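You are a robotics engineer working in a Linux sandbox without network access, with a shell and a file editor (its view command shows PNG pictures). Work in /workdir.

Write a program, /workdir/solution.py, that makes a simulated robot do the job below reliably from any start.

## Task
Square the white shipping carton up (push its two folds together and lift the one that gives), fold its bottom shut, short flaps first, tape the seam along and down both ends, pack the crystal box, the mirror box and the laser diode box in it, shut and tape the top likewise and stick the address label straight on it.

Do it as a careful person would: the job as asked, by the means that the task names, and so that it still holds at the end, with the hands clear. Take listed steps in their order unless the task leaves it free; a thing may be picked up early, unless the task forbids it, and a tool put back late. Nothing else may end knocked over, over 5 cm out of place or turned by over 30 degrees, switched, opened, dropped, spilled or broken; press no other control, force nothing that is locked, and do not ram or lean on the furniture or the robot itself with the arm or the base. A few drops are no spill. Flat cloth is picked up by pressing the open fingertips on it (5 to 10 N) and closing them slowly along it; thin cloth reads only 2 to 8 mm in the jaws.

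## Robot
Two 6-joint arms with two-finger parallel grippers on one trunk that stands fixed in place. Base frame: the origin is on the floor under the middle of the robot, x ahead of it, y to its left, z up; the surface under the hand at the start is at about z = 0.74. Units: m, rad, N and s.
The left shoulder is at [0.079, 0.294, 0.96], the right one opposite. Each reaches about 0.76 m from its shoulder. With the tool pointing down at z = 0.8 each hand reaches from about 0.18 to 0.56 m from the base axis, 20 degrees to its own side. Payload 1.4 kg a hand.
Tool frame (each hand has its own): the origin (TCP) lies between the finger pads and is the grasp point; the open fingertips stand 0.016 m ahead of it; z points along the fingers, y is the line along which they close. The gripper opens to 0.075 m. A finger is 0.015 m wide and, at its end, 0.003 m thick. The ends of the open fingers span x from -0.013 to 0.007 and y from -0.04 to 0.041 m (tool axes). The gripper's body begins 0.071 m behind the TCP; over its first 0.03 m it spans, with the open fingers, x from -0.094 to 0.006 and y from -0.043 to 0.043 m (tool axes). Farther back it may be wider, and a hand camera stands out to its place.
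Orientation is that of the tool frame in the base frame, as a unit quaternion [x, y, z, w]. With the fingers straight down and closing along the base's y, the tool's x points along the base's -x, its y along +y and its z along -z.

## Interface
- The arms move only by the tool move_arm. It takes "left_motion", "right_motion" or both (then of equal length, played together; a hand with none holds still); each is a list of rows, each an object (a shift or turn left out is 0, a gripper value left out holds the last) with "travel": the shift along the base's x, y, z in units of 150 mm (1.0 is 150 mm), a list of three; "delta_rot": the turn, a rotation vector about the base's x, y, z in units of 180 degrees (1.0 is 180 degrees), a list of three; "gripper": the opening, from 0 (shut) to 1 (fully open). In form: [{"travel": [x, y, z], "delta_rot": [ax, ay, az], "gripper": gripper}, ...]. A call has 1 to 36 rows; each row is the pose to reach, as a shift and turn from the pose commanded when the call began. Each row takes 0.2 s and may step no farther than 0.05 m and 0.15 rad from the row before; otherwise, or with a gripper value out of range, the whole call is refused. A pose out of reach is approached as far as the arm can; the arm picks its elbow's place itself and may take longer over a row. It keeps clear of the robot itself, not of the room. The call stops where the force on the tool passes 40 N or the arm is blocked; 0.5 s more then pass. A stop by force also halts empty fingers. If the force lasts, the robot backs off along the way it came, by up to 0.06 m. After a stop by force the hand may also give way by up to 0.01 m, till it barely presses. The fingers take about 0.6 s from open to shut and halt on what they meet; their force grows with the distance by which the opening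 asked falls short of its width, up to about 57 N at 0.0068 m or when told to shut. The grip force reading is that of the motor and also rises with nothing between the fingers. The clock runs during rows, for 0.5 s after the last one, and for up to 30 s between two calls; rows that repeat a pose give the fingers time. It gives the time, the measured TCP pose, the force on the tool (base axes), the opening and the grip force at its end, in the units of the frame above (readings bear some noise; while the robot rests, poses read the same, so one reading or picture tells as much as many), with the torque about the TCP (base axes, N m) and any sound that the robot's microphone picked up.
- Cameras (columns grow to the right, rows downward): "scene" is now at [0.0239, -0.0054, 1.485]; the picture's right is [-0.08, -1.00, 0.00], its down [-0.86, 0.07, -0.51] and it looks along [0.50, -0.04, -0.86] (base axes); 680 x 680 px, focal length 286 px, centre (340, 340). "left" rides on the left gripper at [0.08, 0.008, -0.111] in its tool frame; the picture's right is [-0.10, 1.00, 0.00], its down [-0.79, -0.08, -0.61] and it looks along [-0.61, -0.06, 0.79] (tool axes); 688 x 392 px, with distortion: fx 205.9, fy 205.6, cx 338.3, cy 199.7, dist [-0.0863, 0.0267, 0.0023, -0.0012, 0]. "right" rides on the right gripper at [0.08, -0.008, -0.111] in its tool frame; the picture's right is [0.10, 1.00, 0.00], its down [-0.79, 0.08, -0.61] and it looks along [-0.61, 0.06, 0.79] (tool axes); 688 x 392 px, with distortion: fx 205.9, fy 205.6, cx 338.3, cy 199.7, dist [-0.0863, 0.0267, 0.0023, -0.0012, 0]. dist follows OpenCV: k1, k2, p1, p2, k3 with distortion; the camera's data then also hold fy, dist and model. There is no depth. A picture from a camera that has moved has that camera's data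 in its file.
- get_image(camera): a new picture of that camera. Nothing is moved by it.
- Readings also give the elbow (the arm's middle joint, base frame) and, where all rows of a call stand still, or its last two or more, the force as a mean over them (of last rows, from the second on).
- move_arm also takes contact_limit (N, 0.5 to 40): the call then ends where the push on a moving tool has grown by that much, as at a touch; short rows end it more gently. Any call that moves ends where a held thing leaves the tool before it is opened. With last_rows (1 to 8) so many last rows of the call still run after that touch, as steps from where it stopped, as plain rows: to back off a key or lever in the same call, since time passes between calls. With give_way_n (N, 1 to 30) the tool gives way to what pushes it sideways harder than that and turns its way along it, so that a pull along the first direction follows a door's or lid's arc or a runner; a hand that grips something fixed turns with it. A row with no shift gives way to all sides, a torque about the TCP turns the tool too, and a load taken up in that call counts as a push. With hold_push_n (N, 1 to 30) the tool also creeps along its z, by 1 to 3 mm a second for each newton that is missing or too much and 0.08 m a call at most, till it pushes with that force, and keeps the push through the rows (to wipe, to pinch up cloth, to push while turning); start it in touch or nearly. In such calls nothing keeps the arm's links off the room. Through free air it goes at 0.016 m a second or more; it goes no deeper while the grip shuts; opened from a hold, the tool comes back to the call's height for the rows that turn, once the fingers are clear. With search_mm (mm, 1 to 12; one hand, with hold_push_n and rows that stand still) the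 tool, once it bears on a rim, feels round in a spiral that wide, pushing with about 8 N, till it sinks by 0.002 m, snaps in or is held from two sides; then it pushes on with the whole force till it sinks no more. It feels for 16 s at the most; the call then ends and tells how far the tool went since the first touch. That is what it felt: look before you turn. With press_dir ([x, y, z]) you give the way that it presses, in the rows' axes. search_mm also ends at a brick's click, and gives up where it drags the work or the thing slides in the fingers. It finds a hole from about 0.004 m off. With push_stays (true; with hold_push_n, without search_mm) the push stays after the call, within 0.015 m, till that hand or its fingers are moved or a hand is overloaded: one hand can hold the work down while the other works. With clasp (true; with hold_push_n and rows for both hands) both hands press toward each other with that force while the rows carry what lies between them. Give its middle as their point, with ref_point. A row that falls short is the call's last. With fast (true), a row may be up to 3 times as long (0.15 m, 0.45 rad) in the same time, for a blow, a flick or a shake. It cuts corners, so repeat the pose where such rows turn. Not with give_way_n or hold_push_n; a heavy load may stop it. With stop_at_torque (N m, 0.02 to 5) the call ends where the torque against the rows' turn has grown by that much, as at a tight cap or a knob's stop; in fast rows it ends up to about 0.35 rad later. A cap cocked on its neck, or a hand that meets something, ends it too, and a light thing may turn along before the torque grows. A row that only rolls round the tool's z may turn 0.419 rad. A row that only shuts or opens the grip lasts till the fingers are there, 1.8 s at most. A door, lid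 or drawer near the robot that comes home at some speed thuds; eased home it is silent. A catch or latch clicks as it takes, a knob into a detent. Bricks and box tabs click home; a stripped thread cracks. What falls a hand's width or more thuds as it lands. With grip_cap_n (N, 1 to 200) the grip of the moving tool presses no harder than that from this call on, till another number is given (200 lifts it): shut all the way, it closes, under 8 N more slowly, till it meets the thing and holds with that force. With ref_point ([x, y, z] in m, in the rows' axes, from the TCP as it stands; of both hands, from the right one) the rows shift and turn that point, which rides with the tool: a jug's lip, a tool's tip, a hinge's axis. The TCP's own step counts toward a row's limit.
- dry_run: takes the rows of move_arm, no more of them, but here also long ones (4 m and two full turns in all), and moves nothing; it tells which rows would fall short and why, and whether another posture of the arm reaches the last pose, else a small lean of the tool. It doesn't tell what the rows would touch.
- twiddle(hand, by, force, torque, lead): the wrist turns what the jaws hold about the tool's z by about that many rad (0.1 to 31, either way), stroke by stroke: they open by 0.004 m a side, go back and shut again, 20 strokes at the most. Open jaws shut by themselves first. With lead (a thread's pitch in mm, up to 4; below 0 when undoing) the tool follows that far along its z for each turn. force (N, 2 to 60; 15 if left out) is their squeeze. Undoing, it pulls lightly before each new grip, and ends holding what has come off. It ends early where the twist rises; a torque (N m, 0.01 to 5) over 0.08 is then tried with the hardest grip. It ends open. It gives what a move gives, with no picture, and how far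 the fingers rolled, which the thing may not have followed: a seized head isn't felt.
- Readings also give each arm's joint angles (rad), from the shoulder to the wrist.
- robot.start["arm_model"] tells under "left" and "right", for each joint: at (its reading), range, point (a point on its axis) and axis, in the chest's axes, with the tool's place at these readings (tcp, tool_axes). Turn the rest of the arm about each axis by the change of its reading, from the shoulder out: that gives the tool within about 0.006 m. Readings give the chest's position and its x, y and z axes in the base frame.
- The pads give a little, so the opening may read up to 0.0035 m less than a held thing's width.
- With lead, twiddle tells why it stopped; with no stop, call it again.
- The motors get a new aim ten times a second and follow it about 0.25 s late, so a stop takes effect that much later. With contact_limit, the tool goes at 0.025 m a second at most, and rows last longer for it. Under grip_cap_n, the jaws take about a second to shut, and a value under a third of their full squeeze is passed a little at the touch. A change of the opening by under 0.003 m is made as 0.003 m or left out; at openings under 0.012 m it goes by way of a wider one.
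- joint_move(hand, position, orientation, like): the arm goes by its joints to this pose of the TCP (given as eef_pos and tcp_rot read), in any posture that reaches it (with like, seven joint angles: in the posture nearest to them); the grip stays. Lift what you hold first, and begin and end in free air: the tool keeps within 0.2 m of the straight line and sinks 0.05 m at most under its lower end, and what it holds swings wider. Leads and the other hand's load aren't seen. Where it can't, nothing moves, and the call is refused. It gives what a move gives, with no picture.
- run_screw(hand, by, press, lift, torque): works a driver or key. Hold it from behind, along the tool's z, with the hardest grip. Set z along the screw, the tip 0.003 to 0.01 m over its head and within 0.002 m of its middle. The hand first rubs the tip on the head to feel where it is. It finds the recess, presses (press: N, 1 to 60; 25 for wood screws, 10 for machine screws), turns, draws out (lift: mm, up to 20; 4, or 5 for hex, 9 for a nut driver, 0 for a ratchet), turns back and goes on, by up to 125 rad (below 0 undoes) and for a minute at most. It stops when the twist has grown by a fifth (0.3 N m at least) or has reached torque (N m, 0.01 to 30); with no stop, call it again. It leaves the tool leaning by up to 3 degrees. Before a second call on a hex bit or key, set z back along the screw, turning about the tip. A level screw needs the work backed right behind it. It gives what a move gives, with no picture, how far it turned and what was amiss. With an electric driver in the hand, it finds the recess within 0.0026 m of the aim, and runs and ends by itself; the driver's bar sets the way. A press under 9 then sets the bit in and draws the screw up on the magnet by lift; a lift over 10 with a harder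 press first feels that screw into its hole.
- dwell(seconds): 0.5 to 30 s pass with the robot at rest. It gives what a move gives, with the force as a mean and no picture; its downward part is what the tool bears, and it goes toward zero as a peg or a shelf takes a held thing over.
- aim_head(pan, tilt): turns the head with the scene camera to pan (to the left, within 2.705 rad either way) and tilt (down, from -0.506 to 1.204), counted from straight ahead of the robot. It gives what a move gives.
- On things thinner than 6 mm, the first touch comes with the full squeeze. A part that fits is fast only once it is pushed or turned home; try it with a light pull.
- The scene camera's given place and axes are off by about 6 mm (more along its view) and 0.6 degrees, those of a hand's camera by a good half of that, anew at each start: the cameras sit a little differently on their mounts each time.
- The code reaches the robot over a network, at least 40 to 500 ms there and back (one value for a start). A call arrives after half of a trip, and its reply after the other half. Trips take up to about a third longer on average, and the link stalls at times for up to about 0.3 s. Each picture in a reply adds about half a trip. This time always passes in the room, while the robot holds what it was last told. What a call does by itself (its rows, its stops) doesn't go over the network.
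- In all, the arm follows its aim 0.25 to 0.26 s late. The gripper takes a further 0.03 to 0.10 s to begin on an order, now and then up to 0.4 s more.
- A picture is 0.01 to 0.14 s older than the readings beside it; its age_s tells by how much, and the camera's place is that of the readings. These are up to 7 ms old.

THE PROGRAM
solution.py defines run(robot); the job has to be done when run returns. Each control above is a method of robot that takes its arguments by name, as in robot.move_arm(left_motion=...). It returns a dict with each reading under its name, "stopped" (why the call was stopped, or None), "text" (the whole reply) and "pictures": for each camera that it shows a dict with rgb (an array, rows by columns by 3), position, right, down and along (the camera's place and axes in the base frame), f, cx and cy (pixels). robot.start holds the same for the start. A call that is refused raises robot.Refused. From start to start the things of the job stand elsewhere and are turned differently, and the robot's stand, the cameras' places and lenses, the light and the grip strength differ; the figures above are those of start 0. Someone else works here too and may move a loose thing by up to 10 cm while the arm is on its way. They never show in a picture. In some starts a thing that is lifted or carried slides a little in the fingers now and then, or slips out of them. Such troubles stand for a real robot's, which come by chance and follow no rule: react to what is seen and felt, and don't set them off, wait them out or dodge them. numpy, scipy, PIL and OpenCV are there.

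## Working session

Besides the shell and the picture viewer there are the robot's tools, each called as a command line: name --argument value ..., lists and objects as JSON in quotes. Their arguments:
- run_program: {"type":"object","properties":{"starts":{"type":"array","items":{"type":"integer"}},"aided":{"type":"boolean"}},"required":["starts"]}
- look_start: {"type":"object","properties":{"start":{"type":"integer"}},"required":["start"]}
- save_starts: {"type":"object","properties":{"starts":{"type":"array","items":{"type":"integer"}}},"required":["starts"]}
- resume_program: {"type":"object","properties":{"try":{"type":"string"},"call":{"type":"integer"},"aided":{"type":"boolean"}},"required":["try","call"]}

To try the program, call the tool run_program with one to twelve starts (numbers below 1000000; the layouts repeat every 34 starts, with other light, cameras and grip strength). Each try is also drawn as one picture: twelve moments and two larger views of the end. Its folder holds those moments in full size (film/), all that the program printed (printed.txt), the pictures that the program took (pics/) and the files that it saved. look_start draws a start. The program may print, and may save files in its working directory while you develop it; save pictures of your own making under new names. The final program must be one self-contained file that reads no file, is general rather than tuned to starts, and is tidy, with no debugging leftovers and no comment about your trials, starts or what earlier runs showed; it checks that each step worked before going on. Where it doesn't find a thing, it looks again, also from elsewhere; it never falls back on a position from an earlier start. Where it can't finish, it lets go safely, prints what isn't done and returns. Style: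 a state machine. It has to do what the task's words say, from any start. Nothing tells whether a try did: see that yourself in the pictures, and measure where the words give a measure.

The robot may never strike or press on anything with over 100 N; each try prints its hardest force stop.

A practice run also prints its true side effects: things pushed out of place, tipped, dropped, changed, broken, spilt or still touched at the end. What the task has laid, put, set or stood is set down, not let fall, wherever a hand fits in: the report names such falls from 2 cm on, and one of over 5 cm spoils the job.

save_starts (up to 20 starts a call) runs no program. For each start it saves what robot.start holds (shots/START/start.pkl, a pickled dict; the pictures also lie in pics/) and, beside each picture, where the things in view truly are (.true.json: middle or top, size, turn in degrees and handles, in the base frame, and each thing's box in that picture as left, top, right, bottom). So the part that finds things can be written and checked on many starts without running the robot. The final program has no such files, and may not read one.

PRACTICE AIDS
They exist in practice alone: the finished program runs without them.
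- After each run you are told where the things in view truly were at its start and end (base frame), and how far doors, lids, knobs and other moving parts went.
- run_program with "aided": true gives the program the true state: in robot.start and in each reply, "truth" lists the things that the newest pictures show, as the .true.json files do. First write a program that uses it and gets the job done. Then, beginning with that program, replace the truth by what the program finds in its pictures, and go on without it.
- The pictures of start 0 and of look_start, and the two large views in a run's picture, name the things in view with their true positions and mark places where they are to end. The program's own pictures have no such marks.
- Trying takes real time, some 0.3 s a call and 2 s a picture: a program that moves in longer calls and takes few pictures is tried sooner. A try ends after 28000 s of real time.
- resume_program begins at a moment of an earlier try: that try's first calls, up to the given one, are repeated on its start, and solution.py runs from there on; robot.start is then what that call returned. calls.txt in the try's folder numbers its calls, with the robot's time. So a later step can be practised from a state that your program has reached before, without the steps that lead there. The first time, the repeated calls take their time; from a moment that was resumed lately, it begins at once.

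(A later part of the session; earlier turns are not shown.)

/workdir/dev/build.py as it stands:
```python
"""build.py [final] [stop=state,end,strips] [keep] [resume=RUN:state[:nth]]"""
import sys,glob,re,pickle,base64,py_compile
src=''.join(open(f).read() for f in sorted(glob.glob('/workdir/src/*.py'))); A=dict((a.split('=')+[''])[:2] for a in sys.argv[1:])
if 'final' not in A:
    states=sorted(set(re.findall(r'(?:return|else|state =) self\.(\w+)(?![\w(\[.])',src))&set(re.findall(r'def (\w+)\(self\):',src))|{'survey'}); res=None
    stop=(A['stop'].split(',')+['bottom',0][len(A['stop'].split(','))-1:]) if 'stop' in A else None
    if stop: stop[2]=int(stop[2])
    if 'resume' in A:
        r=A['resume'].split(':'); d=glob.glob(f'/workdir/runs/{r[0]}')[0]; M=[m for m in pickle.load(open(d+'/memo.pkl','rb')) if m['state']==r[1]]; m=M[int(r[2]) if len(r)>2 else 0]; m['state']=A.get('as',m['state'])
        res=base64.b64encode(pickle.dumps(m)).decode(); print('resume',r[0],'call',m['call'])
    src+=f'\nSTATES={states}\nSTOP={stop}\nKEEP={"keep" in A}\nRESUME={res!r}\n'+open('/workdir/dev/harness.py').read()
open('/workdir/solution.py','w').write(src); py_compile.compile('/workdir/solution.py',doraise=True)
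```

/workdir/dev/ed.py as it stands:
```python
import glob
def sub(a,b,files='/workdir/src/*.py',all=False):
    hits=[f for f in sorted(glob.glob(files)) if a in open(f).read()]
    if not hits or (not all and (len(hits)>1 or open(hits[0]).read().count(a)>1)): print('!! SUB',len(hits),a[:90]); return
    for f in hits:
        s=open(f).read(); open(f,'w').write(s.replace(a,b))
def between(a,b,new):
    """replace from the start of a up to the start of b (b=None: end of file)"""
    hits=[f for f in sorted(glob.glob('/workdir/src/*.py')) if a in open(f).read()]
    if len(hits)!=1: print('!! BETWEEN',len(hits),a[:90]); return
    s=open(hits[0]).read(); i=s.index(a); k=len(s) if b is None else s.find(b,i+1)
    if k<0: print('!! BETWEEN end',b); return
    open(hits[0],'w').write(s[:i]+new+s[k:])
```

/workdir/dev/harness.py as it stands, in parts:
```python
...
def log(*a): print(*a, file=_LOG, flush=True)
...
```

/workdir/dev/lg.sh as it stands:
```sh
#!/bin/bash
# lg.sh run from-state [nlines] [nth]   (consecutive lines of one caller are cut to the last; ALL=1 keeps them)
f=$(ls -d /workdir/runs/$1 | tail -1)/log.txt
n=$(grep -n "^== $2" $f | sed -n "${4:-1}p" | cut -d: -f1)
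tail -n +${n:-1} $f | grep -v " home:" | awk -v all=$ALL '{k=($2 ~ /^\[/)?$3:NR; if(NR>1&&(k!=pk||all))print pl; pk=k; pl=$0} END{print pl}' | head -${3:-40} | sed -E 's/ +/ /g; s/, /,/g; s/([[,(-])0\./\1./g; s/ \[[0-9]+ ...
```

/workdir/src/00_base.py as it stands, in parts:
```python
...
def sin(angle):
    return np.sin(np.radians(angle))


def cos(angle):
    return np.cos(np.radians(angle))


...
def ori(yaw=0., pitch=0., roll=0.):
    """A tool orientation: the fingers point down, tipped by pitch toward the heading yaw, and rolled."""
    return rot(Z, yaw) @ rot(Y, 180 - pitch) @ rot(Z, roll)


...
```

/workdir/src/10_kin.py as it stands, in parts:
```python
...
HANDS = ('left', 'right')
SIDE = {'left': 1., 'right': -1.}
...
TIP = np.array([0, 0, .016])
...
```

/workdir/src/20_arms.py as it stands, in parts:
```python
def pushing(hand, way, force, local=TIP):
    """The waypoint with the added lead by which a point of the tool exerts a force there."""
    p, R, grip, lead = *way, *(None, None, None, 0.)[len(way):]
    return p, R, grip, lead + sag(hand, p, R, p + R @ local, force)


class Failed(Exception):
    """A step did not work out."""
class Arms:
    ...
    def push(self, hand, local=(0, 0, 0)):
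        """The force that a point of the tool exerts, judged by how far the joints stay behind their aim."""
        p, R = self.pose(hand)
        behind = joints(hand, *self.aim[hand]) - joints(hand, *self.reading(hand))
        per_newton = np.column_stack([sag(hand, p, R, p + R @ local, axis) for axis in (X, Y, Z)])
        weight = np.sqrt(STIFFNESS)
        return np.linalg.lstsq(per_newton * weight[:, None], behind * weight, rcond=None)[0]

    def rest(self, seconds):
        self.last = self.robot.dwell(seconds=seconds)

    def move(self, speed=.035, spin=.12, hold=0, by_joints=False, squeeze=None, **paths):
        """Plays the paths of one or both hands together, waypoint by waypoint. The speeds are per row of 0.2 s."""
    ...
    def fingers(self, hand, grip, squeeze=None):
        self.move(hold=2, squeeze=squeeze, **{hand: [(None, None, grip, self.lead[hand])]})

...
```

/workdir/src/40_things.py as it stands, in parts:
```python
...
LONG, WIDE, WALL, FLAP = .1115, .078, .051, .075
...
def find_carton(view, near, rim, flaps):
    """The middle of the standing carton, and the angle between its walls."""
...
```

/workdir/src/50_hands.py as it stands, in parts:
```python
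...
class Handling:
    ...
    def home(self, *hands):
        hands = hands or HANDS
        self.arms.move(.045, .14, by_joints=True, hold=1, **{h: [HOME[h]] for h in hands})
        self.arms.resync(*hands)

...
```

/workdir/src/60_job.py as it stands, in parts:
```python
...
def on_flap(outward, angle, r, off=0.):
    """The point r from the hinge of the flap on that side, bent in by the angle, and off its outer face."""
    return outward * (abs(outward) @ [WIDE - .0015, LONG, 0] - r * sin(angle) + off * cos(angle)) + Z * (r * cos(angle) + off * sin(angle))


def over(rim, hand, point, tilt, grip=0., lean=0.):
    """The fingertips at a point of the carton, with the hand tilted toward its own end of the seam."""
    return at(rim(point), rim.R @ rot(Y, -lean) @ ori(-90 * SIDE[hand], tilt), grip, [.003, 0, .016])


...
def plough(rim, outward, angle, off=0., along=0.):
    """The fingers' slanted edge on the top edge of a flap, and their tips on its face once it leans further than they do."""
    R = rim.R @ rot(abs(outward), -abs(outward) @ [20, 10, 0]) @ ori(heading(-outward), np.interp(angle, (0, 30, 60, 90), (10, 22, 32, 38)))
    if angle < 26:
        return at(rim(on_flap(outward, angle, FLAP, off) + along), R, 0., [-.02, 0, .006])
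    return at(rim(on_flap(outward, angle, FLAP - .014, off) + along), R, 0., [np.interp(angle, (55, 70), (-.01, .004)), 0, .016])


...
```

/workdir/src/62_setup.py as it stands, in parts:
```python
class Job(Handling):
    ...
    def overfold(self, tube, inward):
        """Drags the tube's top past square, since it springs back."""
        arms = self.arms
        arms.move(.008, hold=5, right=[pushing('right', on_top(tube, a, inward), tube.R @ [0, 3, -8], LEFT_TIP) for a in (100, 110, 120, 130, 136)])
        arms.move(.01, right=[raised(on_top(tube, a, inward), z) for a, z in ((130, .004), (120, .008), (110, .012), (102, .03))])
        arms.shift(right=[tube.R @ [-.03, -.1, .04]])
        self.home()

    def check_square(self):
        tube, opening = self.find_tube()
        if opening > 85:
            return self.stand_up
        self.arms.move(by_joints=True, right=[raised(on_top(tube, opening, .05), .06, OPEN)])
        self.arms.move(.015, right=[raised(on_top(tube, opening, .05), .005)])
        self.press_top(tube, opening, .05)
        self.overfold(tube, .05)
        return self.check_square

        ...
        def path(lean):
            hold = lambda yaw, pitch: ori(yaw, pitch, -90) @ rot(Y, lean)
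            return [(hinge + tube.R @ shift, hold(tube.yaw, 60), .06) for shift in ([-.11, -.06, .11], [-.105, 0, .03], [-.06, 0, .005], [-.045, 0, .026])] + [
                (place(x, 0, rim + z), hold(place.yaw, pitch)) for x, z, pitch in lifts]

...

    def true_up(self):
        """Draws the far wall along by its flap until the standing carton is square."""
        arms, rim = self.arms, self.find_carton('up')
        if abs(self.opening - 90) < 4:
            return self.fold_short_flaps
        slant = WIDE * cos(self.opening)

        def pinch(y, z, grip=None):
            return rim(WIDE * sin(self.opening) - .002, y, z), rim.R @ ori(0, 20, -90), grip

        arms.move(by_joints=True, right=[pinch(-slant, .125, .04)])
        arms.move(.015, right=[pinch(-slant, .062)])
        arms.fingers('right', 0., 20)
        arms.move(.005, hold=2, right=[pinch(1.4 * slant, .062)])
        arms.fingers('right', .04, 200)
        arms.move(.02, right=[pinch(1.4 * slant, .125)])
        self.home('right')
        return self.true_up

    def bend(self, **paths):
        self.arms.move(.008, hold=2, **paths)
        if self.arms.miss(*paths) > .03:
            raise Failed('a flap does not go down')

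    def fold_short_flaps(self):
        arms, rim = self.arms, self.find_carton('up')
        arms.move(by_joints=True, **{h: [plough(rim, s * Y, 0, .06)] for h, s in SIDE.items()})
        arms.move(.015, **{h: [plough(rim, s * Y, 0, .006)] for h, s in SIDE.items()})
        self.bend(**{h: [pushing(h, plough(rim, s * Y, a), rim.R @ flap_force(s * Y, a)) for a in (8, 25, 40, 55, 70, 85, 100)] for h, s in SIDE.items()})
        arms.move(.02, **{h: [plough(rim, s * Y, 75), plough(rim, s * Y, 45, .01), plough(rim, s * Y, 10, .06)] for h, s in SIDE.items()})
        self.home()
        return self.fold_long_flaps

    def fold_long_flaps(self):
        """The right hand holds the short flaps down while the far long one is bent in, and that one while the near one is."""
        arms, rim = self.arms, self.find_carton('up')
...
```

run_program --starts '[0,20]' --aided true

```text
start 0: the program ran to its end; ended at 553 s after 279 calls; force stops 0; side effects: none; picture: runs/075_start0/film.png
truly, at the start (base frame, m): white shipping carton middle [0.437, -0.125, 0.742], turned -103.0 degrees; crystal box middle [0.468, 0.185, 0.757], turned 37.0 degrees; white shipping carton inside top [0.394, -0.115, 0.818], turned -103.0 degrees; mirror box middle [0.447, 0.085, 0.757], turned 26.0 degrees; laser diode box middle [0.326, 0.143, 0.755], turned 22.0 degrees; address label middle [0.585, 0.142, 0.815], turned -89.0 degrees; white shipping carton front bottom flap middle [0.35, -0.105, 0.742], turned to 0.0 degrees (shut 90.0, open 0.0); white shipping carton left bottom flap middle [0.362, -0.072, 0.748], turned to 0.0 degrees (shut 90.0, open 0.0); white shipping carton back bottom flap middle [0.316, -0.251, 0.751], turned to 0.0 degrees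 (shut 90.0, open 0.0); white shipping carton left wall middle [0.445, -0.091, 0.748], turned to 2.0 degrees (shut 90.0, open 0.0); white shipping carton back wall middle [0.403, -0.271, 0.751], turned to 178.0 degrees (shut 90.0, open 0.0); white shipping carton left top flap middle [0.528, -0.11, 0.748], turned to 0.0 degrees (shut 90.0, open 0.0); white shipping carton front top flap middle [0.523, -0.145, 0.742], turned to 0.0 degrees (shut 90.0, open 0.0); white shipping carton back top flap middle [0.489, -0.291, 0.751], turned to 0.0 degrees (shut 90.0, open 0.0); label feeder middle [0.611, 0.142, 0.777], turned -89.0 degrees
truly, at the end (base frame, m): white shipping carton middle [0.546, -0.099, 0.746], turned -88.0 degrees; crystal box middle [0.468, 0.185, 0.757], turned 37.0 degrees; white shipping carton inside top [0.504, -0.101, 0.824], turned -88.0 degrees; mirror box middle [0.391, 0.297, 0.757], turned 1.0 degrees; laser diode box middle [0.326, 0.143, 0.755], turned 22.0 degrees; address label middle [0.585, 0.142, 0.815], turned -89.0 degrees; red tape gun middle [0.382, -0.549, 0.769], turned -110.0 degrees; white shipping carton left bottom flap middle [0.462, 0.019, 0.826], turned to -17.1 degrees (shut 90.0, open 0.0); white shipping carton right bottom flap middle [0.478, -0.188, 0.826], turned to 47.3 degrees (shut 90.0, open 0.0)
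truly, parts that move: white shipping carton front bottom flap turns from 90 (shut) to 0 (open) degrees: 0 at the start, -45.3 to 1.3 on the way, -5.9 at the end; white shipping carton left bottom flap turns from 90 (shut) to 0 (open) degrees: 0 at the start, -35.9 to 2.4 on the way, -17.1 at the end; white shipping carton back bottom flap turns from 90 (shut) to 0 (open) degrees: 0 at the start, -20.1 to 19 on the way, 2 at the end; white shipping carton left wall turns from 90 (shut) to 0 (open) degrees: 2 at the start, 2 to 135 on the way, 88.2 at the end; white shipping carton back wall turns from 90 (shut) to 0 (open) degrees: 178 at the start, 45 to 178 on the way, 91.8 at the end; white shipping carton left top flap turns from 90 (shut) to 0 (open) degrees: 0 at the start, -1.2 to 2.6 on the way, -0.3 at the end; white shipping carton front top flap turns from 90 (shut) to 0 (open) degrees: 0 at the start, -21.4 to 4.7 on the way, -0.5 at the end; white shipping carton back top flap turns from 90 (shut) to 0 (open) degrees: 0 at the start, -0.2 to 18.9 on the way, 6.9 at the end
fold_short_flaps: a flap does not go down
fold_long_flaps: a flap does not go down
fold_long_flaps: a flap does not go down
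tape: a flap does not go down
tape: a flap does not go down
tape: a flap does not go down
Not done: tape and all that follows it.

start 20: the program ran to its end; ended at 453 s after 208 calls; force stops 0; side effects: none; picture: runs/075_start20/film.png
truly, at the start (base frame, m): white shipping carton middle [0.41, -0.111, 0.742], turned -88.0 degrees; crystal box middle [0.315, 0.209, 0.757], turned 171.0 degrees; white shipping carton inside top [0.365, -0.113, 0.818], turned -88.0 degrees; mirror box middle [0.371, 0.118, 0.757], turned -10.0 degrees; laser diode box middle [0.462, 0.199, 0.755], turned 42.0 degrees; address label middle [0.578, 0.125, 0.815], turned -105.0 degrees; white shipping carton front bottom flap middle [0.321, -0.114, 0.742], turned to 0.0 degrees (shut 90.0, open 0.0); white shipping carton left bottom flap middle [0.324, -0.079, 0.748], turned to 0.0 degrees (shut 90.0, open 0.0); white shipping carton back bottom flap middle [0.326, -0.264, 0.751], turned to 0.0 degrees (shut 90.0, open 0.0); white shipping carton left wall middle [0.409, -0.076, 0.748], turned to 2.0 degrees (shut 90.0, open 0.0); white shipping carton back wall middle [0.415, -0.261, 0.751], turned to 178.0 degrees (shut 90.0, open 0.0); white shipping carton left top flap middle [0.493, -0.073, 0.748], turned to 0.0 degrees (shut 90.0, open 0.0); white shipping carton front top flap middle [0.498, -0.108, 0.742], turned to 0.0 degrees (shut 90.0, open 0.0); white shipping carton back top flap middle [0.503, -0.258, 0.751], turned to 0.0 degrees (shut 90.0, open 0.0); label feeder middle [0.604, 0.119, 0.777], turned -105.0 degrees
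truly, at the end (base frame, m): white shipping carton middle [0.319, -0.175, 0.866], turned -126.0 degrees; crystal box middle [0.315, 0.209, 0.757], turned 171.0 degrees; white shipping carton inside top [0.381, -0.22, 0.911], turned -126.0 degrees; mirror box middle [0.371, 0.118, 0.757], turned -10.0 degrees; laser diode box middle [0.462, 0.199, 0.755], turned 42.0 degrees; address label middle [0.578, 0.125, 0.815], turned -105.0 degrees; white shipping carton right wall middle [0.314, -0.313, 0.866], turned to 87.5 degrees (shut 90.0, open 0.0); white shipping carton right bottom flap middle [0.334, -0.287, 0.932], turned to 60.1 degrees (shut 90.0, open 0.0); white shipping carton right top flap middle [0.314, -0.313, 0.781], turned to 0.1 degrees (shut 90.0, open 0.0); red tape gun middle [0.384, -0.55, 0.769], turned -111.0 degrees; white shipping carton back bottom flap middle [0.439, -0.27, 0.955], turned to 0.8 degrees (shut 90.0, open 0.0); white shipping carton front bottom flap middle [0.318, -0.175, 0.955], turned to -1.4 degrees (shut 90.0, open 0.0); white shipping carton back wall middle [0.44, -0.27, 0.866], turned to 92.5 degrees (shut 90.0, open 0.0); white shipping carton back top flap middle [0.436, -0.268, 0.778], turned to 6.0 degrees (shut 90.0, open 0.0); white shipping carton front top flap middle [0.318, -0.174, 0.778], turned to -1.6 degrees (shut 90.0, open 0.0); white shipping carton left bottom flap middle [0.444, -0.133, 0.951], turned to 1.5 degrees (shut 90.0, open 0.0)
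truly, parts that move: white shipping carton front bottom flap turns from 90 (shut) to 0 (open) degrees: 0 at the start, -7.5 to 1.3 on the way, -1.4 at the end; white shipping carton left bottom flap turns from 90 (shut) to 0 (open) degrees: 0 at the start, -13.4 to 10.3 on the way, 1.5 at the end; white shipping carton back bottom flap turns from 90 (shut) to 0 (open) degrees: 0 at the start, -21.4 to 17.3 on the way, 0.8 at the end; white shipping carton left wall turns from 90 (shut) to 0 (open) degrees: 2 at the start, 2 to 135 on the way, 87.5 at the end; white shipping carton back wall turns from 90 (shut) to 0 (open) degrees: 178 at the start, 45 to 178 on the way, 92.5 at the end; white shipping carton left top flap turns from 90 (shut) to 0 (open) degrees: 0 at the start, 0 to 5.9 on the way, 0.3 at the end; white shipping carton front top flap turns from 90 (shut) to 0 (open) degrees: 0 at the start, -3.5 to 1.5 on the way, -1.6 at the end; white shipping carton back top flap turns from 90 (shut) to 0 (open) degrees: 0 at the start, -2.7 to 7.8 on the way, 6 at the end
fold_long_flaps: a flap does not go down
fold_long_flaps: a flap does not go down
fold_long_flaps: a flap does not go down
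Not done: fold_long_flaps and all that follows it.
```

```bash
cd /workdir; cat > dev/ff.sh <<'E'
#!/bin/bash
# ff.sh run [nlines]: the state headers, and the log lines before the first failure
f=$(ls -d /workdir/runs/$1 | tail -1)/log.txt
n=$(grep -n "^!!" $f | sed -n "${3:-1}p" | cut -d: -f1); n=${n:-$(wc -l < $f)}
head -$n $f | grep -v " home:" | awk -v all=$ALL '{k=($2 ~ /^\[/)?$3:NR; if(NR>1&&(k!=pk||all))print pl; pk=k; pl=$0} END{print pl}' | tail -${2:-20} | sed -E 's/ +/ /g; s/, /,/g; s/([[,(-])0\./\1./g; s/ \[[0-9]+\] [a-z_]+:/ :/; s/<[a-z_]+:[0-9]+//; s/ a[0-4] / /g; s/ m[2-9][0-9]//g; s/ t0 / /' | cut -c1-170
E
chmod +x dev/ff.sh; dev/ff.sh 075_start0 26; echo; dev/ff.sh 075_start20 36
```

```text
== stand_up bottom call 93 t 149 | C[.427,-.078,.742] y-91 w84
 ? find_tube False ('(.428,-.081,-.8)',85.5) T(.427,-.078,-1.0)
 95 :1083 r e[0,3,1] F[0,0,0] g60 | C[.427,-.078,.742] y-91 w84
 96 :1084 r e[0,1,2] F[1,0,-1] g60 | C[.427,-.078,.742] y-91 w84
 97 :1085 r e[4,1,10] F[1,0,-2] g3 | C[.429,-.069,.748] y-92 t6 w80 bab=-20
 98 :1086 r e[7,4,4] F[-1,0,0] g3 | C[.315,-.024,.85] y-91 t61 w68 bab=-10
 99 :1087 r e[3,3,9] F[0,0,-2] g3 | C[.348,-.024,.863] y-91 t77 w67 bab=3
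 100 :1088 r e[11,2,18] F[0,1,-4] g3 | C[.366,-.025,.866] y-91 t87 w67 bab=13 rib=-3 frt=5
 101 :1089 r e[3,-2,2] F[0,0,0] g40 | C[.342,-.025,.866] y-91 t90 w68 frt=5
 102 :1090 r e[0,-1,-5] F[-1,0,1] g40 | C[.342,-.025,.866] y-91 t90 w68 frt=5
== true_up bottom call 103 t 174 | C[.342,-.025,.866] y-91 t90 w68
 ? find_carton 0.175 up ('(.414,-.055,-.3)',67.1) T(.418,-.026,-1.0)
 105 :1105 r e[-1,0,-1] F[0,0,0] g40 m-5 | C[.342,-.025,.866] y-91 t90 w68
 106 :1106 r e[0,1,-3] F[0,0,1] g40 m16 | C[.342,-.025,.866] y-91 t90 w68
 107 :1107 r e[-2,1,-1] F[0,0,0] g3 m16 | C[.353,-.031,.866] y-90 t89 w70 bab=18 rib=-4
 108 :1108 r e[-2,-7,4] F[0,1,-1] g3 m-7 | C[.346,-.031,.866] y-89 t88 w93 bab=19
 109 :1109 r e[0,-5,3] F[0,0,-1] g40 m-7 | C[.324,-.03,.866] y-86 t90 w90 bab=4
 110 :1110 r e[-2,-1,-5] a10 F[0,0,1] g40 m-26 | C[.324,-.03,.866] y-86 t90 w90 bab=4
== true_up bottom call 111 t 195 | C[.324,-.03,.866] y-86 t90 w90 bab=4
 ? find_carton 0.175 up ('(.403,-.026,3.8)',88.0) T(.400,-.025,4.0)
== fold_short_flaps bottom call 112 t 195 | C[.324,-.03,.866] y-86 t90 w90 bab=4
 ? find_carton 0.175 up ('(.403,-.026,3.8)',88.0) T(.400,-.025,4.0)
 114 :1121 l e[-2,1,0] F[0,0,0] g0 r e[-2,-1,-1] F[0,0,0] g0 m17 | C[.324,-.03,.866] y-86 t90 w90 bab=4
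 115 :1122 l e[0,0,2] F[0,0,-1] g0 r e[1,-2,-1] F[0,0,0] g0 m17 | C[.324,-.03,.866] y-86 t90 w90 bab=4
 116 :1115 l e[43,53,50] a17 F[8,-14,-23] g0 r e[57,-70,58] a22 F[7,15,-24] g0 | C[.377,-.051,.866] y-86 t91 w101 bab=4 rib=3 bat=19
!! fold_short_flaps Failed('a flap does not go down')

 ? find_carton 0.175 up ('(.428,-.055,-2.4)',83.8) T(.427,-.047,-2.0)
 91 :1105 r e[-3,0,1] a5 F[0,0,-1] g40 m-11 | C[.351,-.044,.866] y-92 t90 w70
 92 :1106 r e[-1,1,-5] F[0,0,1] g40 m14 | C[.351,-.044,.866] y-92 t90 w70
 93 :1107 r e[-3,1,1] F[1,0,-1] g3 m14 | C[.369,-.049,.866] y-92 t89 w72 bab=17 rib=-3
 94 :1108 r e[-2,-2,4] F[1,0,-1] g3 m6 | C[.367,-.049,.866] y-93 t88 w78 bab=16
 95 :1109 r e[0,-1,0] F[0,0,0] g40 m6 | C[.35,-.051,.866] y-89 t90 w77
 96 :1110 r e[-2,-2,-4] a7 F[0,0,1] g40 m-18 | C[.35,-.051,.866] y-89 t90 w77
== true_up bottom call 97 t 197 | C[.35,-.051,.866] y-89 t90 w77
 ? find_carton 0.175 up ('(.425,-.069,.8)',75.6) T(.426,-.050,1.0)
 99 :1105 r e[0,-1,1] F[0,0,0] g40 m-2 | C[.35,-.051,.866] y-89 t90 w77
 100 :1106 r e[0,1,-3] F[0,0,1] g40 | C[.35,-.051,.866] y-89 t90 w77
 101 :1107 r e[-3,0,0] F[0,0,0] g3 | C[.361,-.052,.866] y-89 t89 w77 bab=17
 102 :1108 r e[-1,-3,4] F[1,0,-1] g3 m11 | C[.36,-.052,.866] y-89 t87 w93 bab=16
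 103 :1109 r e[1,-2,1] F[0,0,0] g40 m11 | C[.345,-.049,.866] y-88 t90 w90 bab=3
 104 :1110 r e[0,-3,-5] a5 F[-1,0,1] g40 m-15 | C[.345,-.049,.866] y-88 t90 w90 bab=3
== true_up bottom call 105 t 220 | C[.345,-.049,.866] y-88 t90 w90 bab=3
 ? find_carton 0.175 up ('(.423,-.048,2.5)',88.5) T(.421,-.046,2.0)
== fold_short_flaps bottom call 106 t 220 | C[.345,-.049,.866] y-88 t90 w90 bab=3
 ? find_carton 0.175 up ('(.423,-.048,2.5)',88.4) T(.421,-.046,2.0)
 108 :1121 l e[-1,1,0] F[0,0,0] g0 r e[-1,-1,0] F[0,0,0] g0 | C[.345,-.049,.866] y-88 t90 w90 bab=3
 109 :1122 l e[0,0,0] F[0,0,0] g0 r e[-1,-1,-1] F[0,0,0] g0 | C[.345,-.049,.866] y-88 t90 w90 bab=3
 110 :1115 l e[-12,18,-17] a6 F[0,-1,-1] g0 r e[-9,-15,-14] a5 F[0,1,-1] g0 | C[.354,-.126,.866] y-84 t90 w90 rib=49 bat=6 frt=-4
 111 :1124 l e[-1,-1,-1] F[0,0,0] g0 r e[-1,2,-2] F[0,0,1] g0 m19 | C[.353,-.127,.866] y-84 t90 w90 rib=49 bat=6 frt=-4
== fold_long_flaps bottom call 112 t 241 | C[.353,-.127,.866] y-84 t90 w90 rib=49 bat=6 frt=-4
 ? find_carton 0.175 up ('(.424,-.115,6.6)',87.6) T(.429,-.119,6.0)
 114 :1148 l e[-1,2,1] F[0,0,0] g0 r e[-2,-1,0] F[0,0,0] g0 m8 | C[.353,-.127,.866] y-84 t90 w90 rib=49 bat=6 frt=-4
 115 :1149 r e[1,-1,-2] F[0,0,0] g0 m9 | C[.353,-.127,.866] y-84 t90 w90 rib=49 bat=6 frt=-4
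 119 :1150 l e[3,-4,10] F[1,-1,-6] g0 r e[1,1,4] F[0,1,-1] g0 | C[.353,-.111,.866] y-84 t90 w88 rib=67 bat=6 frt=-4
 122 :1152 r e[0,1,1] F[-1,3,-3] g0 | C[.351,-.111,.866] y-84 t90 w89 rib=102 frb=-3 bat=6 frt=-4
 123 :1153 l e[0,-11,8] F[0,2,0] g0 | C[.348,-.106,.866] y-81 t90 w92 leb=-13 rib=102 bat=6 frt=-3
 132 :1154 l e[0,-4,6] F[-1,-1,0] g0 | C[.347,-.129,.866] y-95 t90 w88 leb=5 rib=93 bat=6
 133 :1155 l e[-11,7,-30] a7 F[1,-1,-1] g0 | C[.347,-.129,.866] y-95 t90 w88 rib=93 bat=6
 134 :1156 r e[-1,1,1] F[0,0,0] g0 m6 | C[.342,-.139,.866] y-94 t90 w88 rib=63 bat=6
 135 :1157 r e[2,-3,0] F[0,1,0] g0 m2 | C[.342,-.139,.866] y-94 t90 w88 rib=63 bat=6
 136 :1115 l e[-9,7,-41] a10 F[0,0,0] g0 m12 | C[.342,-.139,.866] y-94 t90 w88 rib=63 bat=6
!! fold_long_flaps Failed('a flap does not go down')
```

```bash
cd /workdir; for r in 062 063 064 065; do grep -q "^== stand_up" runs/${r}_start0/log.txt && { echo $r; dev/lg.sh ${r}_start0 stand_up 13 | tail -10; }; done | tail -24; dev/lg.sh 075_start20 stand_up 11
```

```text
065
 97 :1016 r e[-1,0,1] F[2,0,-1] g60 | C[.422,-.074,.742] y-93 w92
 98 :1017 r e[3,2,10] F[2,0,-2] g3 | C[.424,-.071,.746] y-94 t5 w91 bab=-21
 99 :1018 r e[7,4,5] F[-1,0,-1] g3 | C[.291,-.061,.852] y-90 t64 w91 bab=-7
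 100 :1019 r e[2,3,7] F[0,0,-2] g3 | C[.322,-.061,.863] y-90 t79 w90 bab=5
 101 :1020 r e[9,4,15] F[0,0,-3] g3 | C[.34,-.061,.866] y-90 t88 w90 bab=14
 102 :1021 r e[3,1,4] F[0,0,-1] g40 | C[.319,-.062,.866] y-90 t90 w90
 103 :1022 r e[1,-1,-5] F[-1,0,1] g40 | C[.319,-.062,.866] y-90 t90 w90
 ? find_carton 0.175 up (.398,-.062,.3) T(.396,-.062,.0)
== fold_short_flaps bottom call 105 t 181 | C[.319,-.062,.866] y-90 t90 w90
 ? find_carton 0.175 up (.398,-.062,.3) T(.396,-.062,.0)
== stand_up bottom call 79 t 149 | C[.418,-.091,.742] y-91 w84
 ? find_tube False ('(.418,-.096,-1.4)',86.9) T(.418,-.091,-1.0)
 81 :1083 r e[0,0,0] F[0,0,0] g59 | C[.418,-.091,.742] y-91 w84
 82 :1084 r e[0,1,1] F[1,0,-1] g59 m17 | C[.418,-.091,.742] y-91 w84
 83 :1085 r e[4,0,8] F[1,1,-2] g3 | C[.421,-.077,.747] y-94 t5 w77 bab=-21
 84 :1086 r e[4,4,3] F[0,0,0] g3 | C[.31,-.042,.85] y-91 t61 w68 bab=-12
 85 :1087 r e[1,4,8] F[1,0,-2] g3 | C[.341,-.044,.862] y-91 t76 w70
 86 :1088 r e[10,5,16] F[0,0,-4] g3 | C[.36,-.045,.866] y-91 t86 w70 bab=12
 87 :1089 r e[5,3,7] F[0,0,-1] g40 | C[.351,-.044,.866] y-92 t90 w70
 88 :1090 r e[1,0,-4] F[-1,0,1] g40 | C[.351,-.044,.866] y-92 t90 w70
== true_up bottom call 89 t 176 | C[.351,-.044,.866] y-92 t90 w70
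```

```bash
cd /workdir; for r in 066 067 068; do grep -q "^== fold_short" runs/${r}_start0/log.txt && { echo $r; dev/lg.sh ${r}_start0 fold_short 6 | tail -2; }; done; ALL=1 dev/lg.sh 073_start0 fold_long 60 | cut -c1-140
```

```text
066
 117 :1041 l e[1,-6,1] F[0,0,1] g0 r e[0,5,-1] F[0,0,1] g0 | C[.329,-.149,.866] y-87 t90 w92 leb=12 rib=38
 118 :1042 l e[-2,0,-4] F[0,0,1] g0 r e[-2,1,1] F[0,0,0] g0 m1 | C[.329,-.149,.866] y-87 t90 w92 leb=12 rib=38
067
 109 :1039 l e[8,62,0] a14 F[2,-12,-13] g0 r e[16,-62,4] a15 F[2,12,-13] g0 | C[.343,-.061,.864] y-90 t90 w91 leb=22 rib=24 frt=-17
!! fold_short_flaps Failed('a flap does not go down')
068
 109 :1039 l e[-1,5,0] F[0,-1,-4] g0 r e[1,-7,-1] F[0,1,-4] g0 | C[.32,-.06,.866] y-90 t90 w90 leb=102 rib=102
 110 :1048 l e[-2,1,-2] F[0,0,0] g0 r e[0,0,-3] F[0,0,1] g0 m16 | C[.321,-.06,.866] y-90 t90 w90 leb=53 rib=52
== fold_long_flaps bottom call 111 t 200 | 
 ? find_carton 0.175 up (.398,-.057,.6) T(.398,-.060,.0)
 113 :1073 l e[0,1,1] F[0,0,0] g0 r e[0,-1,0] F[0,0,0] g0 | C[.321,-.06,.866] y-90 t90 w90 leb=53 rib=52
 114 :1074 r e[2,-2,-2] F[0,0,0] g0 m13 | C[.321,-.06,.866] y-90 t90 w90 leb=53 rib=52
 115 :1075 l e[0,2,3] F[0,-1,-1] g0 r e[0,0,2] F[0,0,0] g0 m9 | C[.321,-.06,.866] y-90 t90 w90 leb=53 rib=52
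 116 :1075 l e[0,-3,7] F[1,-1,-3] g0 r e[0,-1,2] F[0,1,-1] g0 m9 | C[.321,-.06,.866] y-90 t90 w90 leb=68 rib=52
 117 :1075 l e[1,-5,8] F[1,-1,-5] g0 r e[0,0,2] F[0,1,-1] g0 m9 | C[.321,-.06,.866] y-90 t90 w90 leb=93 rib=56
 118 :1075 l e[1,-5,3] F[1,0,-5] g0 r e[3,1,4] F[0,2,-2] g0 m9 | C[.321,-.06,.866] y-90 t90 w90 leb=99 rib=74
 119 :1077 r e[4,-2,4] F[0,3,-3] g0 m6 | C[.321,-.058,.866] y-90 t90 w89 leb=99 rib=94
 120 :1077 r e[0,0,-2] F[0,2,-2] g0 m2 | C[.321,-.058,.866] y-90 t90 w89 leb=99 rib=99
 121 :1077 r e[0,1,1] F[0,2,-2] g0 m2 | C[.321,-.058,.866] y-90 t90 w89 leb=99 rib=101
 122 :1078 l e[0,2,-2] F[0,0,0] g0 | C[.321,-.058,.866] y-90 t90 w89 leb=86 rib=100
 123 :1079 l e[-2,0,0] F[0,0,0] g50 | C[.321,-.058,.866] y-90 t90 w89 leb=86 rib=100
 124 :1079 l e[0,-1,-1] F[0,0,0] g50 | C[.321,-.058,.866] y-90 t90 w89 leb=86 rib=100
 125 :1079 l e[1,0,2] F[0,0,0] g50 | C[.321,-.058,.866] y-90 t90 w89 leb=86 rib=100
 126 :1079 l e[-1,1,0] F[0,0,0] g50 | C[.321,-.058,.866] y-90 t90 w89 leb=86 rib=100
 127 :1079 l e[1,1,-1] F[0,0,0] g3 | C[.319,-.058,.866] y-89 t90 w88 leb=86 rib=100
 128 :1079 l e[3,1,1] F[0,0,0] g3 | C[.319,-.058,.866] y-89 t90 w88 bab=11 leb=86 rib=100
 129 :1079 l e[2,1,2] F[0,-1,-1] g3 | C[.318,-.058,.866] y-88 t89 w89 bab=22 leb=86 rib=100
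 130 :1079 l e[2,0,2] F[0,-1,-1] g3 | C[.318,-.058,.866] y-89 t90 w89 bab=35 leb=86 rib=100
 131 :1079 l e[1,0,3] F[0,-1,-1] g3 | C[.318,-.058,.866] y-89 t90 w88 bab=48 leb=86 rib=100
 132 :1080 l e[1,1,2] F[1,-1,-3] g3 | C[.317,-.058,.866] y-88 t90 w88 bab=53 leb=86 rib=100
 133 :1081 r e[1,0,-5] F[0,-1,1] g0 m15 | C[.317,-.058,.866] y-88 t90 w88 bab=53 leb=86 rib=88
 134 :1082 r e[0,-2,0] F[0,0,0] g0 m17 | C[.317,-.058,.866] y-88 t90 w88 bab=53 leb=86 rib=88
 135 :1040 l e[2,1,1] F[0,-1,-3] g3 m3 | C[.318,-.057,.866] y-89 t90 w88 bab=75 leb=88 rib=89
 136 :1084 r e[8,-5,0] F[-1,1,-5] g0 | C[.318,-.057,.866] y-89 t90 w88 bab=76 leb=88 rib=89
 137 :1085 l e[1,1,-3] F[-1,1,1] g28 m9 | C[.317,-.057,.866] y-89 t90 w88 bab=76 leb=88 rib=89
 138 :1086 l e[1,0,-3] F[-1,1,1] g28 m10 | C[.317,-.057,.866] y-89 t90 w88 bab=76 leb=88 rib=89
 139 :1040 r e[10,-6,0] F[-1,1,-10] g0 | C[.315,-.057,.866] y-89 t90 w88 bab=90 leb=90 rib=90
 140 :1088 l e[-2,-2,2] F[1,0,0] g50 | C[.315,-.057,.866] y-89 t90 w88 bab=90 leb=90 rib=90 frt=3
 141 :1089 l e[0,0,0] F[0,0,0] g50 m2 | C[.315,-.057,.866] y-89 t90 w88 bab=90 leb=90 rib=90 frt=3
 142 :1089 l e[1,-1,6] F[0,0,-2] g50 m9 | C[.315,-.057,.866] y-89 t90 w88 bab=90 leb=90 rib=90 frt=3
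 143 :1089 l e[-2,2,-6] F[0,-1,0] g50 m16 | C[.315,-.057,.866] y-89 t90 w88 bab=90 leb=90 rib=90 frt=3
 144 :1089 l e[1,1,-1] F[0,-2,0] g50 m16 | C[.315,-.057,.866] y-89 t90 w88 bab=90 leb=90 rib=90 frt=3
 145 :1089 l e[0,0,-1] F[0,-1,0] g3 m16 | C[.316,-.057,.866] y-89 t90 w88 bab=90 leb=90 rib=90
 146 :1089 l e[-1,1,-1] F[0,-2,0] g3 m13 | C[.317,-.057,.866] y-90 t90 w89 bab=90 leb=90 rib=90 frb=10
 147 :1089 l e[-1,-2,0] F[0,0,0] g3 m11 | C[.318,-.059,.867] y-90 t90 w90 bab=90 leb=90 rib=90 frb=21
 148 :1089 l e[0,-2,1] F[0,1,0] g3 m9 | C[.318,-.059,.867] y-90 t90 w91 bab=90 leb=90 rib=90 frb=33
 149 :1089 l e[0,0,1] F[0,1,0] g3 m7 | C[.319,-.058,.867] y-91 t90 w91 bab=90 leb=90 rib=90 frb=45
 150 :1090 l e[0,0,0] F[1,1,0] g3 m6 | C[.318,-.057,.867] y-91 t90 w91 bab=90 leb=90 rib=90 frb=58
 151 :1090 l e[0,0,1] F[1,1,-1] g3 m5 | C[.318,-.057,.867] y-91 t90 w91 bab=90 leb=90 rib=90 frb=70
 152 :1090 l e[0,0,0] F[1,1,-1] g3 m5 | C[.318,-.057,.866] y-91 t90 w91 bab=90 leb=90 rib=90 frb=70
 153 :1090 l e[2,0,-2] F[0,1,0] g3 m7 | C[.318,-.057,.866] y-91 t90 w90 bab=90 leb=90 rib=90 frb=57
 154 :1090 l e[2,0,-2] F[0,0,0] g3 m8 | C[.318,-.057,.866] y-91 t90 w90 bab=90 leb=90 rib=90 frb=40
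 155 :1091 l e[2,1,-1] F[0,0,0] g40 m8 | C[.318,-.057,.866] y-91 t90 w90 bab=90 leb=90 rib=90 frb=35
 156 :1092 l e[2,0,-4] F[0,0,1] g40 m0 | C[.318,-.057,.866] y-91 t90 w90 bab=90 leb=90 rib=90 frb=35
 157 :1093 l e[-1,4,2] F[0,-2,-2] g0 | C[.318,-.057,.866] y-91 t90 w90 bab=90 leb=90 rib=90 frb=35
 158 :1040 l e[-8,2,5] F[1,-2,-7] g0 | C[.318,-.057,.866] y-91 t90 w90 bab=90 leb=90 rib=90 frb=88
 159 :1095 l e[-1,-1,0] F[0,1,0] g0 r e[0,1,-2] F[0,0,1] g0 | C[.319,-.056,.866] y-91 t90 w90 bab=50 leb=87 rib=87 frb=45
 ? find_carton 0.175 shut (.396,-.056,-.8) T(.395,-.057,-1.0)
END C[.319,-.056,.866] y-91 t90 w90 bab=50 leb=87 rib=87 frb=45 {'left': [-.8,1.4,-.8,5.3,3.6,1.1,21.3,-3.5,-.4],'right': [-.1,-1.6,1.0,-2.7
```

```bash
cd /workdir; python3 - <<'E'
import sys; sys.path.insert(0,'dev')
from ed import *
between("    def true_up(self):","    def bend(self",'''    def true_up(self):
        """Draws the near wall along by its flap until the standing carton is square."""
        arms, rim = self.arms, self.find_carton('up')
        if abs(self.opening - 90) < 4:
            return self.spread_flaps
        slant = WIDE * cos(self.opening)

        def pinch(y, z, grip=None):
            return rim(.001 - WIDE * sin(self.opening), y, z), rim.R @ ori(0, 6, -90), grip

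        arms.move(by_joints=True, right=[pinch(slant, .115, .04)])
        arms.move(.015, right=[pinch(slant, .062)])
        arms.fingers('right', 0., 20)
        arms.move(.005, hold=2, right=[pinch(-1.3 * slant, .062)])
        arms.fingers('right', .04, 200)
        arms.move(.02, right=[pinch(-1.3 * slant, .115)])
        self.home('right')
        return self.true_up

    def spread_flaps(self):
        """Bends the long flaps a little outward, so that the short ones go in between them."""
        arms, rim = self.arms, self.find_carton('up')

        def inside(hand, angle, z=0., force=0.):
            outward = -SIDE[hand] * X
            return pushing(hand, over(rim, hand, on_flap(outward, angle, .058, -.006) + z * Z, 45), rim.R @ outward * force)

        arms.move(by_joints=True, **{h: [inside(h, 16, .045)] for h in HANDS})
        arms.move(.015, **{h: [inside(h, 16)] for h in HANDS})
        arms.move(.008, hold=3, **{h: [inside(h, 0), inside(h, -26, 0, 3.)] for h in HANDS})
        arms.move(.02, **{h: [inside(h, 10), inside(h, 10, .045)] for h in HANDS})
        self.home()
        return self.fold_short_flaps

''')
sub('''        arms.move(.02, **{h: [plough(rim, s * Y, 75)''','''        if max(arms.push(h, TIP)[2] for h in HANDS) > -1.8:
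            raise Failed('a short flap is not under the fingers')
        arms.move(.02, **{h: [plough(rim, s * Y, 75)''')
sub('''for a in (100, 110, 120, 130, 136)])
''','''for a in (100, 110, 120, 130, 136)])
        arms.rest(8)
''')
sub("if opening > 85:","if opening > 88:")
E
SET="j.opening=75" python3 dev/mock.py true_up,spread_flaps bottom 0 .02 0;  python3 dev/mock.py spread_flaps top 0 0 0; python3 dev/build.py keep resume=075_start20:square_up
```

```text
margin, carton(min,end), table, feeder
true_up:1106 r[0,18,25,99,99]pi+ 
true_up:1107 r[3,-26,-26,99,99]pi+ 
true_up:1111 r[3,-9,26,99,99]pi+ 
home:763 r[3,18,99,99,99]pi+ 
spread_flaps:1123 l[11,16,21,99,99]pi+ r[12,16,21,99,99] hh27
spread_flaps:1124 l[42,-23,-23,99,99] r[17,-23,-23,99,99] hh27
spread_flaps:1126 l[39,-20,23,99,99] r[11,-20,23,99,99]pi+ hh38
home:763 l[10,17,99,99,99]pi+ r[11,18,99,99,99]pi+ 
margin, carton(min,end), table, feeder
spread_flaps:1123 l[12,21,21,99,99] r[13,21,21,99,99] hh27
spread_flaps:1124 l[58,-23,-23,99,99] r[31,-23,-23,99,99] hh27
spread_flaps:1126 l[55,-20,23,99,99] r[27,-20,23,99,99] hh38
home:763 l[10,26,99,99,99]pi+ r[12,25,99,99,99] 
resume 075_start20 call 62
```

```bash
cd /workdir; python3 - <<'E'
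import sys; sys.path.insert(0,'dev')
from ed import *
sub("rim(.001 - WIDE * sin(self.opening), y, z), rim.R @ ori(0, 6, -90)","rim(-.005 - WIDE * sin(self.opening), y, z), rim.R @ ori(0, 14, -90)")
sub("+ z * Z, 45), rim.R @ outward","+ z * Z, 52), rim.R @ outward")
sub("inside(h, 16","inside(h, 14",all=True)
E
SET="j.opening=75" python3 dev/mock.py true_up,spread_flaps bottom 0 .02 0; python3 dev/build.py keep resume=075_start20:square_up
```

```text
margin, carton(min,end), table, feeder
true_up:1106 r[8,13,26,99,99]pi+ 
true_up:1107 r[11,-22,-22,99,99]pi+ 
true_up:1111 r[11,-6,26,99,99]pi+ 
home:763 r[11,13,99,99,99]pi+ 
spread_flaps:1123 l[12,11,22,99,99] r[12,13,22,99,99] hh33
spread_flaps:1124 l[52,-22,-22,99,99] r[21,-22,-22,99,99] hh33
spread_flaps:1126 l[51,-20,23,99,99] r[17,-20,23,99,99] hh39
home:763 l[10,11,99,99,99]pi+ r[12,15,99,99,99] 
resume 075_start20 call 62
```

resume_program --try "075_start20" --call 62 --aided true

```text
start 20: the program crashed; ended at 103 s after 0 calls; force stops 0; side effects: none; picture: runs/076_start20/film.png
truly, at the start (base frame, m): white shipping carton middle [0.41, -0.111, 0.742], turned -88.0 degrees; crystal box middle [0.315, 0.209, 0.757], turned 171.0 degrees; white shipping carton inside top [0.365, -0.113, 0.818], turned -88.0 degrees; mirror box middle [0.371, 0.118, 0.757], turned -10.0 degrees; laser diode box middle [0.462, 0.199, 0.755], turned 42.0 degrees; address label middle [0.578, 0.125, 0.815], turned -105.0 degrees; white shipping carton front bottom flap middle [0.321, -0.114, 0.742], turned to 0.0 degrees (shut 90.0, open 0.0); white shipping carton left bottom flap middle [0.324, -0.079, 0.748], turned to 0.0 degrees (shut 90.0, open 0.0); white shipping carton back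 bottom flap middle [0.326, -0.264, 0.751], turned to 0.0 degrees (shut 90.0, open 0.0); white shipping carton left wall middle [0.409, -0.076, 0.748], turned to 2.0 degrees (shut 90.0, open 0.0); white shipping carton back wall middle [0.415, -0.261, 0.751], turned to 178.0 degrees (shut 90.0, open 0.0); white shipping carton left top flap middle [0.493, -0.073, 0.748], turned to 0.0 degrees (shut 90.0, open 0.0); white shipping carton front top flap middle [0.498, -0.108, 0.742], turned to 0.0 degrees (shut 90.0, open 0.0); white shipping carton back top flap middle [0.503, -0.258, 0.751], turned to 0.0 degrees (shut 90.0, open 0.0); label feeder middle [0.604, 0.119, 0.777], turned -105.0 degrees
truly, at the end (base frame, m): white shipping carton middle [0.419, -0.1, 0.742], turned -90.0 degrees; crystal box middle [0.315, 0.209, 0.757], turned 171.0 degrees; white shipping carton inside top [0.374, -0.1, 0.818], turned -90.0 degrees; mirror box middle [0.371, 0.118, 0.757], turned -10.0 degrees; laser diode box middle [0.462, 0.199, 0.755], turned 42.0 degrees; address label middle [0.578, 0.125, 0.815], turned -105.0 degrees; red tape gun middle [0.384, -0.55, 0.769], turned -111.0 degrees; white shipping carton back bottom flap middle [0.331, -0.25, 0.751], turned to 0.0 degrees (shut 90.0, open 0.0); white shipping carton back wall middle [0.42, -0.25, 0.751], turned to 178.0 degrees (shut 90.0, open 0.0); white shipping carton back top flap middle [0.509, -0.249, 0.751], turned to 0.0 degrees (shut 90.0, open 0.0)
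truly, parts that move: white shipping carton front bottom flap turns from 90 (shut) to 0 (open) degrees: 0 at the start, 0 to 0 on the way, 0 at the end; white shipping carton left bottom flap turns from 90 (shut) to 0 (open) degrees: 0 at the start, 0 to 0 on the way, 0 at the end; white shipping carton back bottom flap turns from 90 (shut) to 0 (open) degrees: 0 at the start, 0 to 0 on the way, 0 at the end; white shipping carton left wall turns from 90 (shut) to 0 (open) degrees: 2 at the start, 2 to 2 on the way, 2 at the end; white shipping carton back wall turns from 90 (shut) to 0 (open) degrees: 178 at the start, 178 to 178 on the way, 178 at the end; white shipping carton left top flap turns from 90 (shut) to 0 (open) degrees: 0 at the start, 0 to 0 on the way, 0 at the end; white shipping carton front top flap turns from 90 (shut) to 0 (open) degrees: 0 at the start, 0 to 0 on the way, 0 at the end; white shipping carton back top flap turns from 90 (shut) to 0 (open) degrees: 0 at the start, 0 to 0 on the way, 0 at the end
Traceback (most recent call last):
  File "solution.py", line 1384, in run
    vars(j).update({k: un(v) for k, v in m['job'].items()}); vars(j.arms).update(m['arms']); vars(j.eyes).update(m['eyes']); j.survey = getattr(j, m['state'])
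                       ~~^^^
  File "solution.py", line 1383, in <lambda>
    m = _pk.loads(_b64.b64decode(RESUME)); _N[0] = m['call']; un = lambda v: Frame(*v[1:]) if isinstance(v, tuple) and v[:1] == ('F',) else {n: un(b) for n, b in v.items()} if isinstance(v, dict) else v
                                                                                                                       ^^^^^^^^^^^^^^^
ValueError: The truth value of an array with more than one element is ambiguous. Use a.any() or a.all()
```

```bash
cd /workdir; sed -i "s/isinstance(v, tuple) and v\[:1\] == ('F',)/isinstance(v, tuple) and isinstance(v[0], str)/" dev/harness.py; python3 dev/build.py keep resume=075_start20:square_up
```

```text
resume 075_start20 call 62
```

resume_program --try "075_start20" --call 62 --aided true

```text
start 20: the program ran to its end; ended at 285 s after 81 calls; force stops 0; side effects: none; picture: runs/077_start20/film.png
truly, at the start (base frame, m): white shipping carton middle [0.41, -0.111, 0.742], turned -88.0 degrees; crystal box middle [0.315, 0.209, 0.757], turned 171.0 degrees; white shipping carton inside top [0.365, -0.113, 0.818], turned -88.0 degrees; mirror box middle [0.371, 0.118, 0.757], turned -10.0 degrees; laser diode box middle [0.462, 0.199, 0.755], turned 42.0 degrees; address label middle [0.578, 0.125, 0.815], turned -105.0 degrees; white shipping carton front bottom flap middle [0.321, -0.114, 0.742], turned to 0.0 degrees (shut 90.0, open 0.0); white shipping carton left bottom flap middle [0.324, -0.079, 0.748], turned to 0.0 degrees (shut 90.0, open 0.0); white shipping carton back bottom flap middle [0.326, -0.264, 0.751], turned to 0.0 degrees (shut 90.0, open 0.0); white shipping carton left wall middle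 [0.409, -0.076, 0.748], turned to 2.0 degrees (shut 90.0, open 0.0); white shipping carton back wall middle [0.415, -0.261, 0.751], turned to 178.0 degrees (shut 90.0, open 0.0); white shipping carton left top flap middle [0.493, -0.073, 0.748], turned to 0.0 degrees (shut 90.0, open 0.0); white shipping carton front top flap middle [0.498, -0.108, 0.742], turned to 0.0 degrees (shut 90.0, open 0.0); white shipping carton back top flap middle [0.503, -0.258, 0.751], turned to 0.0 degrees (shut 90.0, open 0.0); label feeder middle [0.604, 0.119, 0.777], turned -105.0 degrees
truly, at the end (base frame, m): white shipping carton middle [0.386, -0.3, 0.866], turned -135.0 degrees; crystal box middle [0.315, 0.209, 0.757], turned 171.0 degrees; white shipping carton inside top [0.44, -0.353, 0.913], turned -135.0 degrees; mirror box middle [0.371, 0.118, 0.757], turned -10.0 degrees; laser diode box middle [0.462, 0.199, 0.755], turned 42.0 degrees; address label middle [0.578, 0.125, 0.815], turned -105.0 degrees; white shipping carton right bottom flap middle [0.345, -0.442, 0.953], turned to 1.3 degrees (shut 90.0, open 0.0); white shipping carton right wall middle [0.346, -0.445, 0.868], turned to 75.2 degrees (shut 90.0, open 0.0); white shipping carton front bottom flap middle [0.379, -0.292, 0.954], turned to -12.7 degrees (shut 90.0, open 0.0); white shipping carton back bottom flap middle [0.464, -0.431, 0.959], turned to -2.1 degrees (shut 90.0, open 0.0); white shipping carton right top flap middle [0.348, -0.446, 0.784], turned to -0.4 degrees (shut 90.0, open 0.0); red tape gun middle [0.381, -0.526, 0.769], turned -135.0 degrees; white shipping carton back wall middle [0.465, -0.432, 0.87], turned to 104.8 degrees (shut 90.0, open 0.0); white shipping carton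 front top flap middle [0.388, -0.301, 0.778], turned to 0.2 degrees (shut 90.0, open 0.0); white shipping carton back top flap middle [0.467, -0.434, 0.782], turned to -0.8 degrees (shut 90.0, open 0.0); white shipping carton left bottom flap middle [0.498, -0.288, 0.953], turned to 8.7 degrees (shut 90.0, open 0.0)
truly, parts that move: white shipping carton front bottom flap turns from 90 (shut) to 0 (open) degrees: 0 at the start, -31.5 to 1.3 on the way, -12.7 at the end; white shipping carton left bottom flap turns from 90 (shut) to 0 (open) degrees: 0 at the start, 0 to 21 on the way, 8.7 at the end; white shipping carton back bottom flap turns from 90 (shut) to 0 (open) degrees: 0 at the start, -21.7 to 12.1 on the way, -2.1 at the end; white shipping carton left wall turns from 90 (shut) to 0 (open) degrees: 2 at the start, 2 to 135 on the way, 75.2 at the end; white shipping carton back wall turns from 90 (shut) to 0 (open) degrees: 178 at the start, 45 to 178 on the way, 104.8 at the end; white shipping carton left top flap turns from 90 (shut) to 0 (open) degrees: 0 at the start, 0 to 4.3 on the way, 1.2 at the end; white shipping carton front top flap turns from 90 (shut) to 0 (open) degrees: 0 at the start, -13.5 to 4.5 on the way, 0.2 at the end; white shipping carton back top flap turns from 90 (shut) to 0 (open) degrees: 0 at the start, -1.4 to 1 on the way, -0.8 at the end
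fold_short_flaps: a flap does not go down
fold_short_flaps: the carton is not to be seen
fold_short_flaps: the carton is not to be seen
Not done: fold_short_flaps and all that follows it.
```

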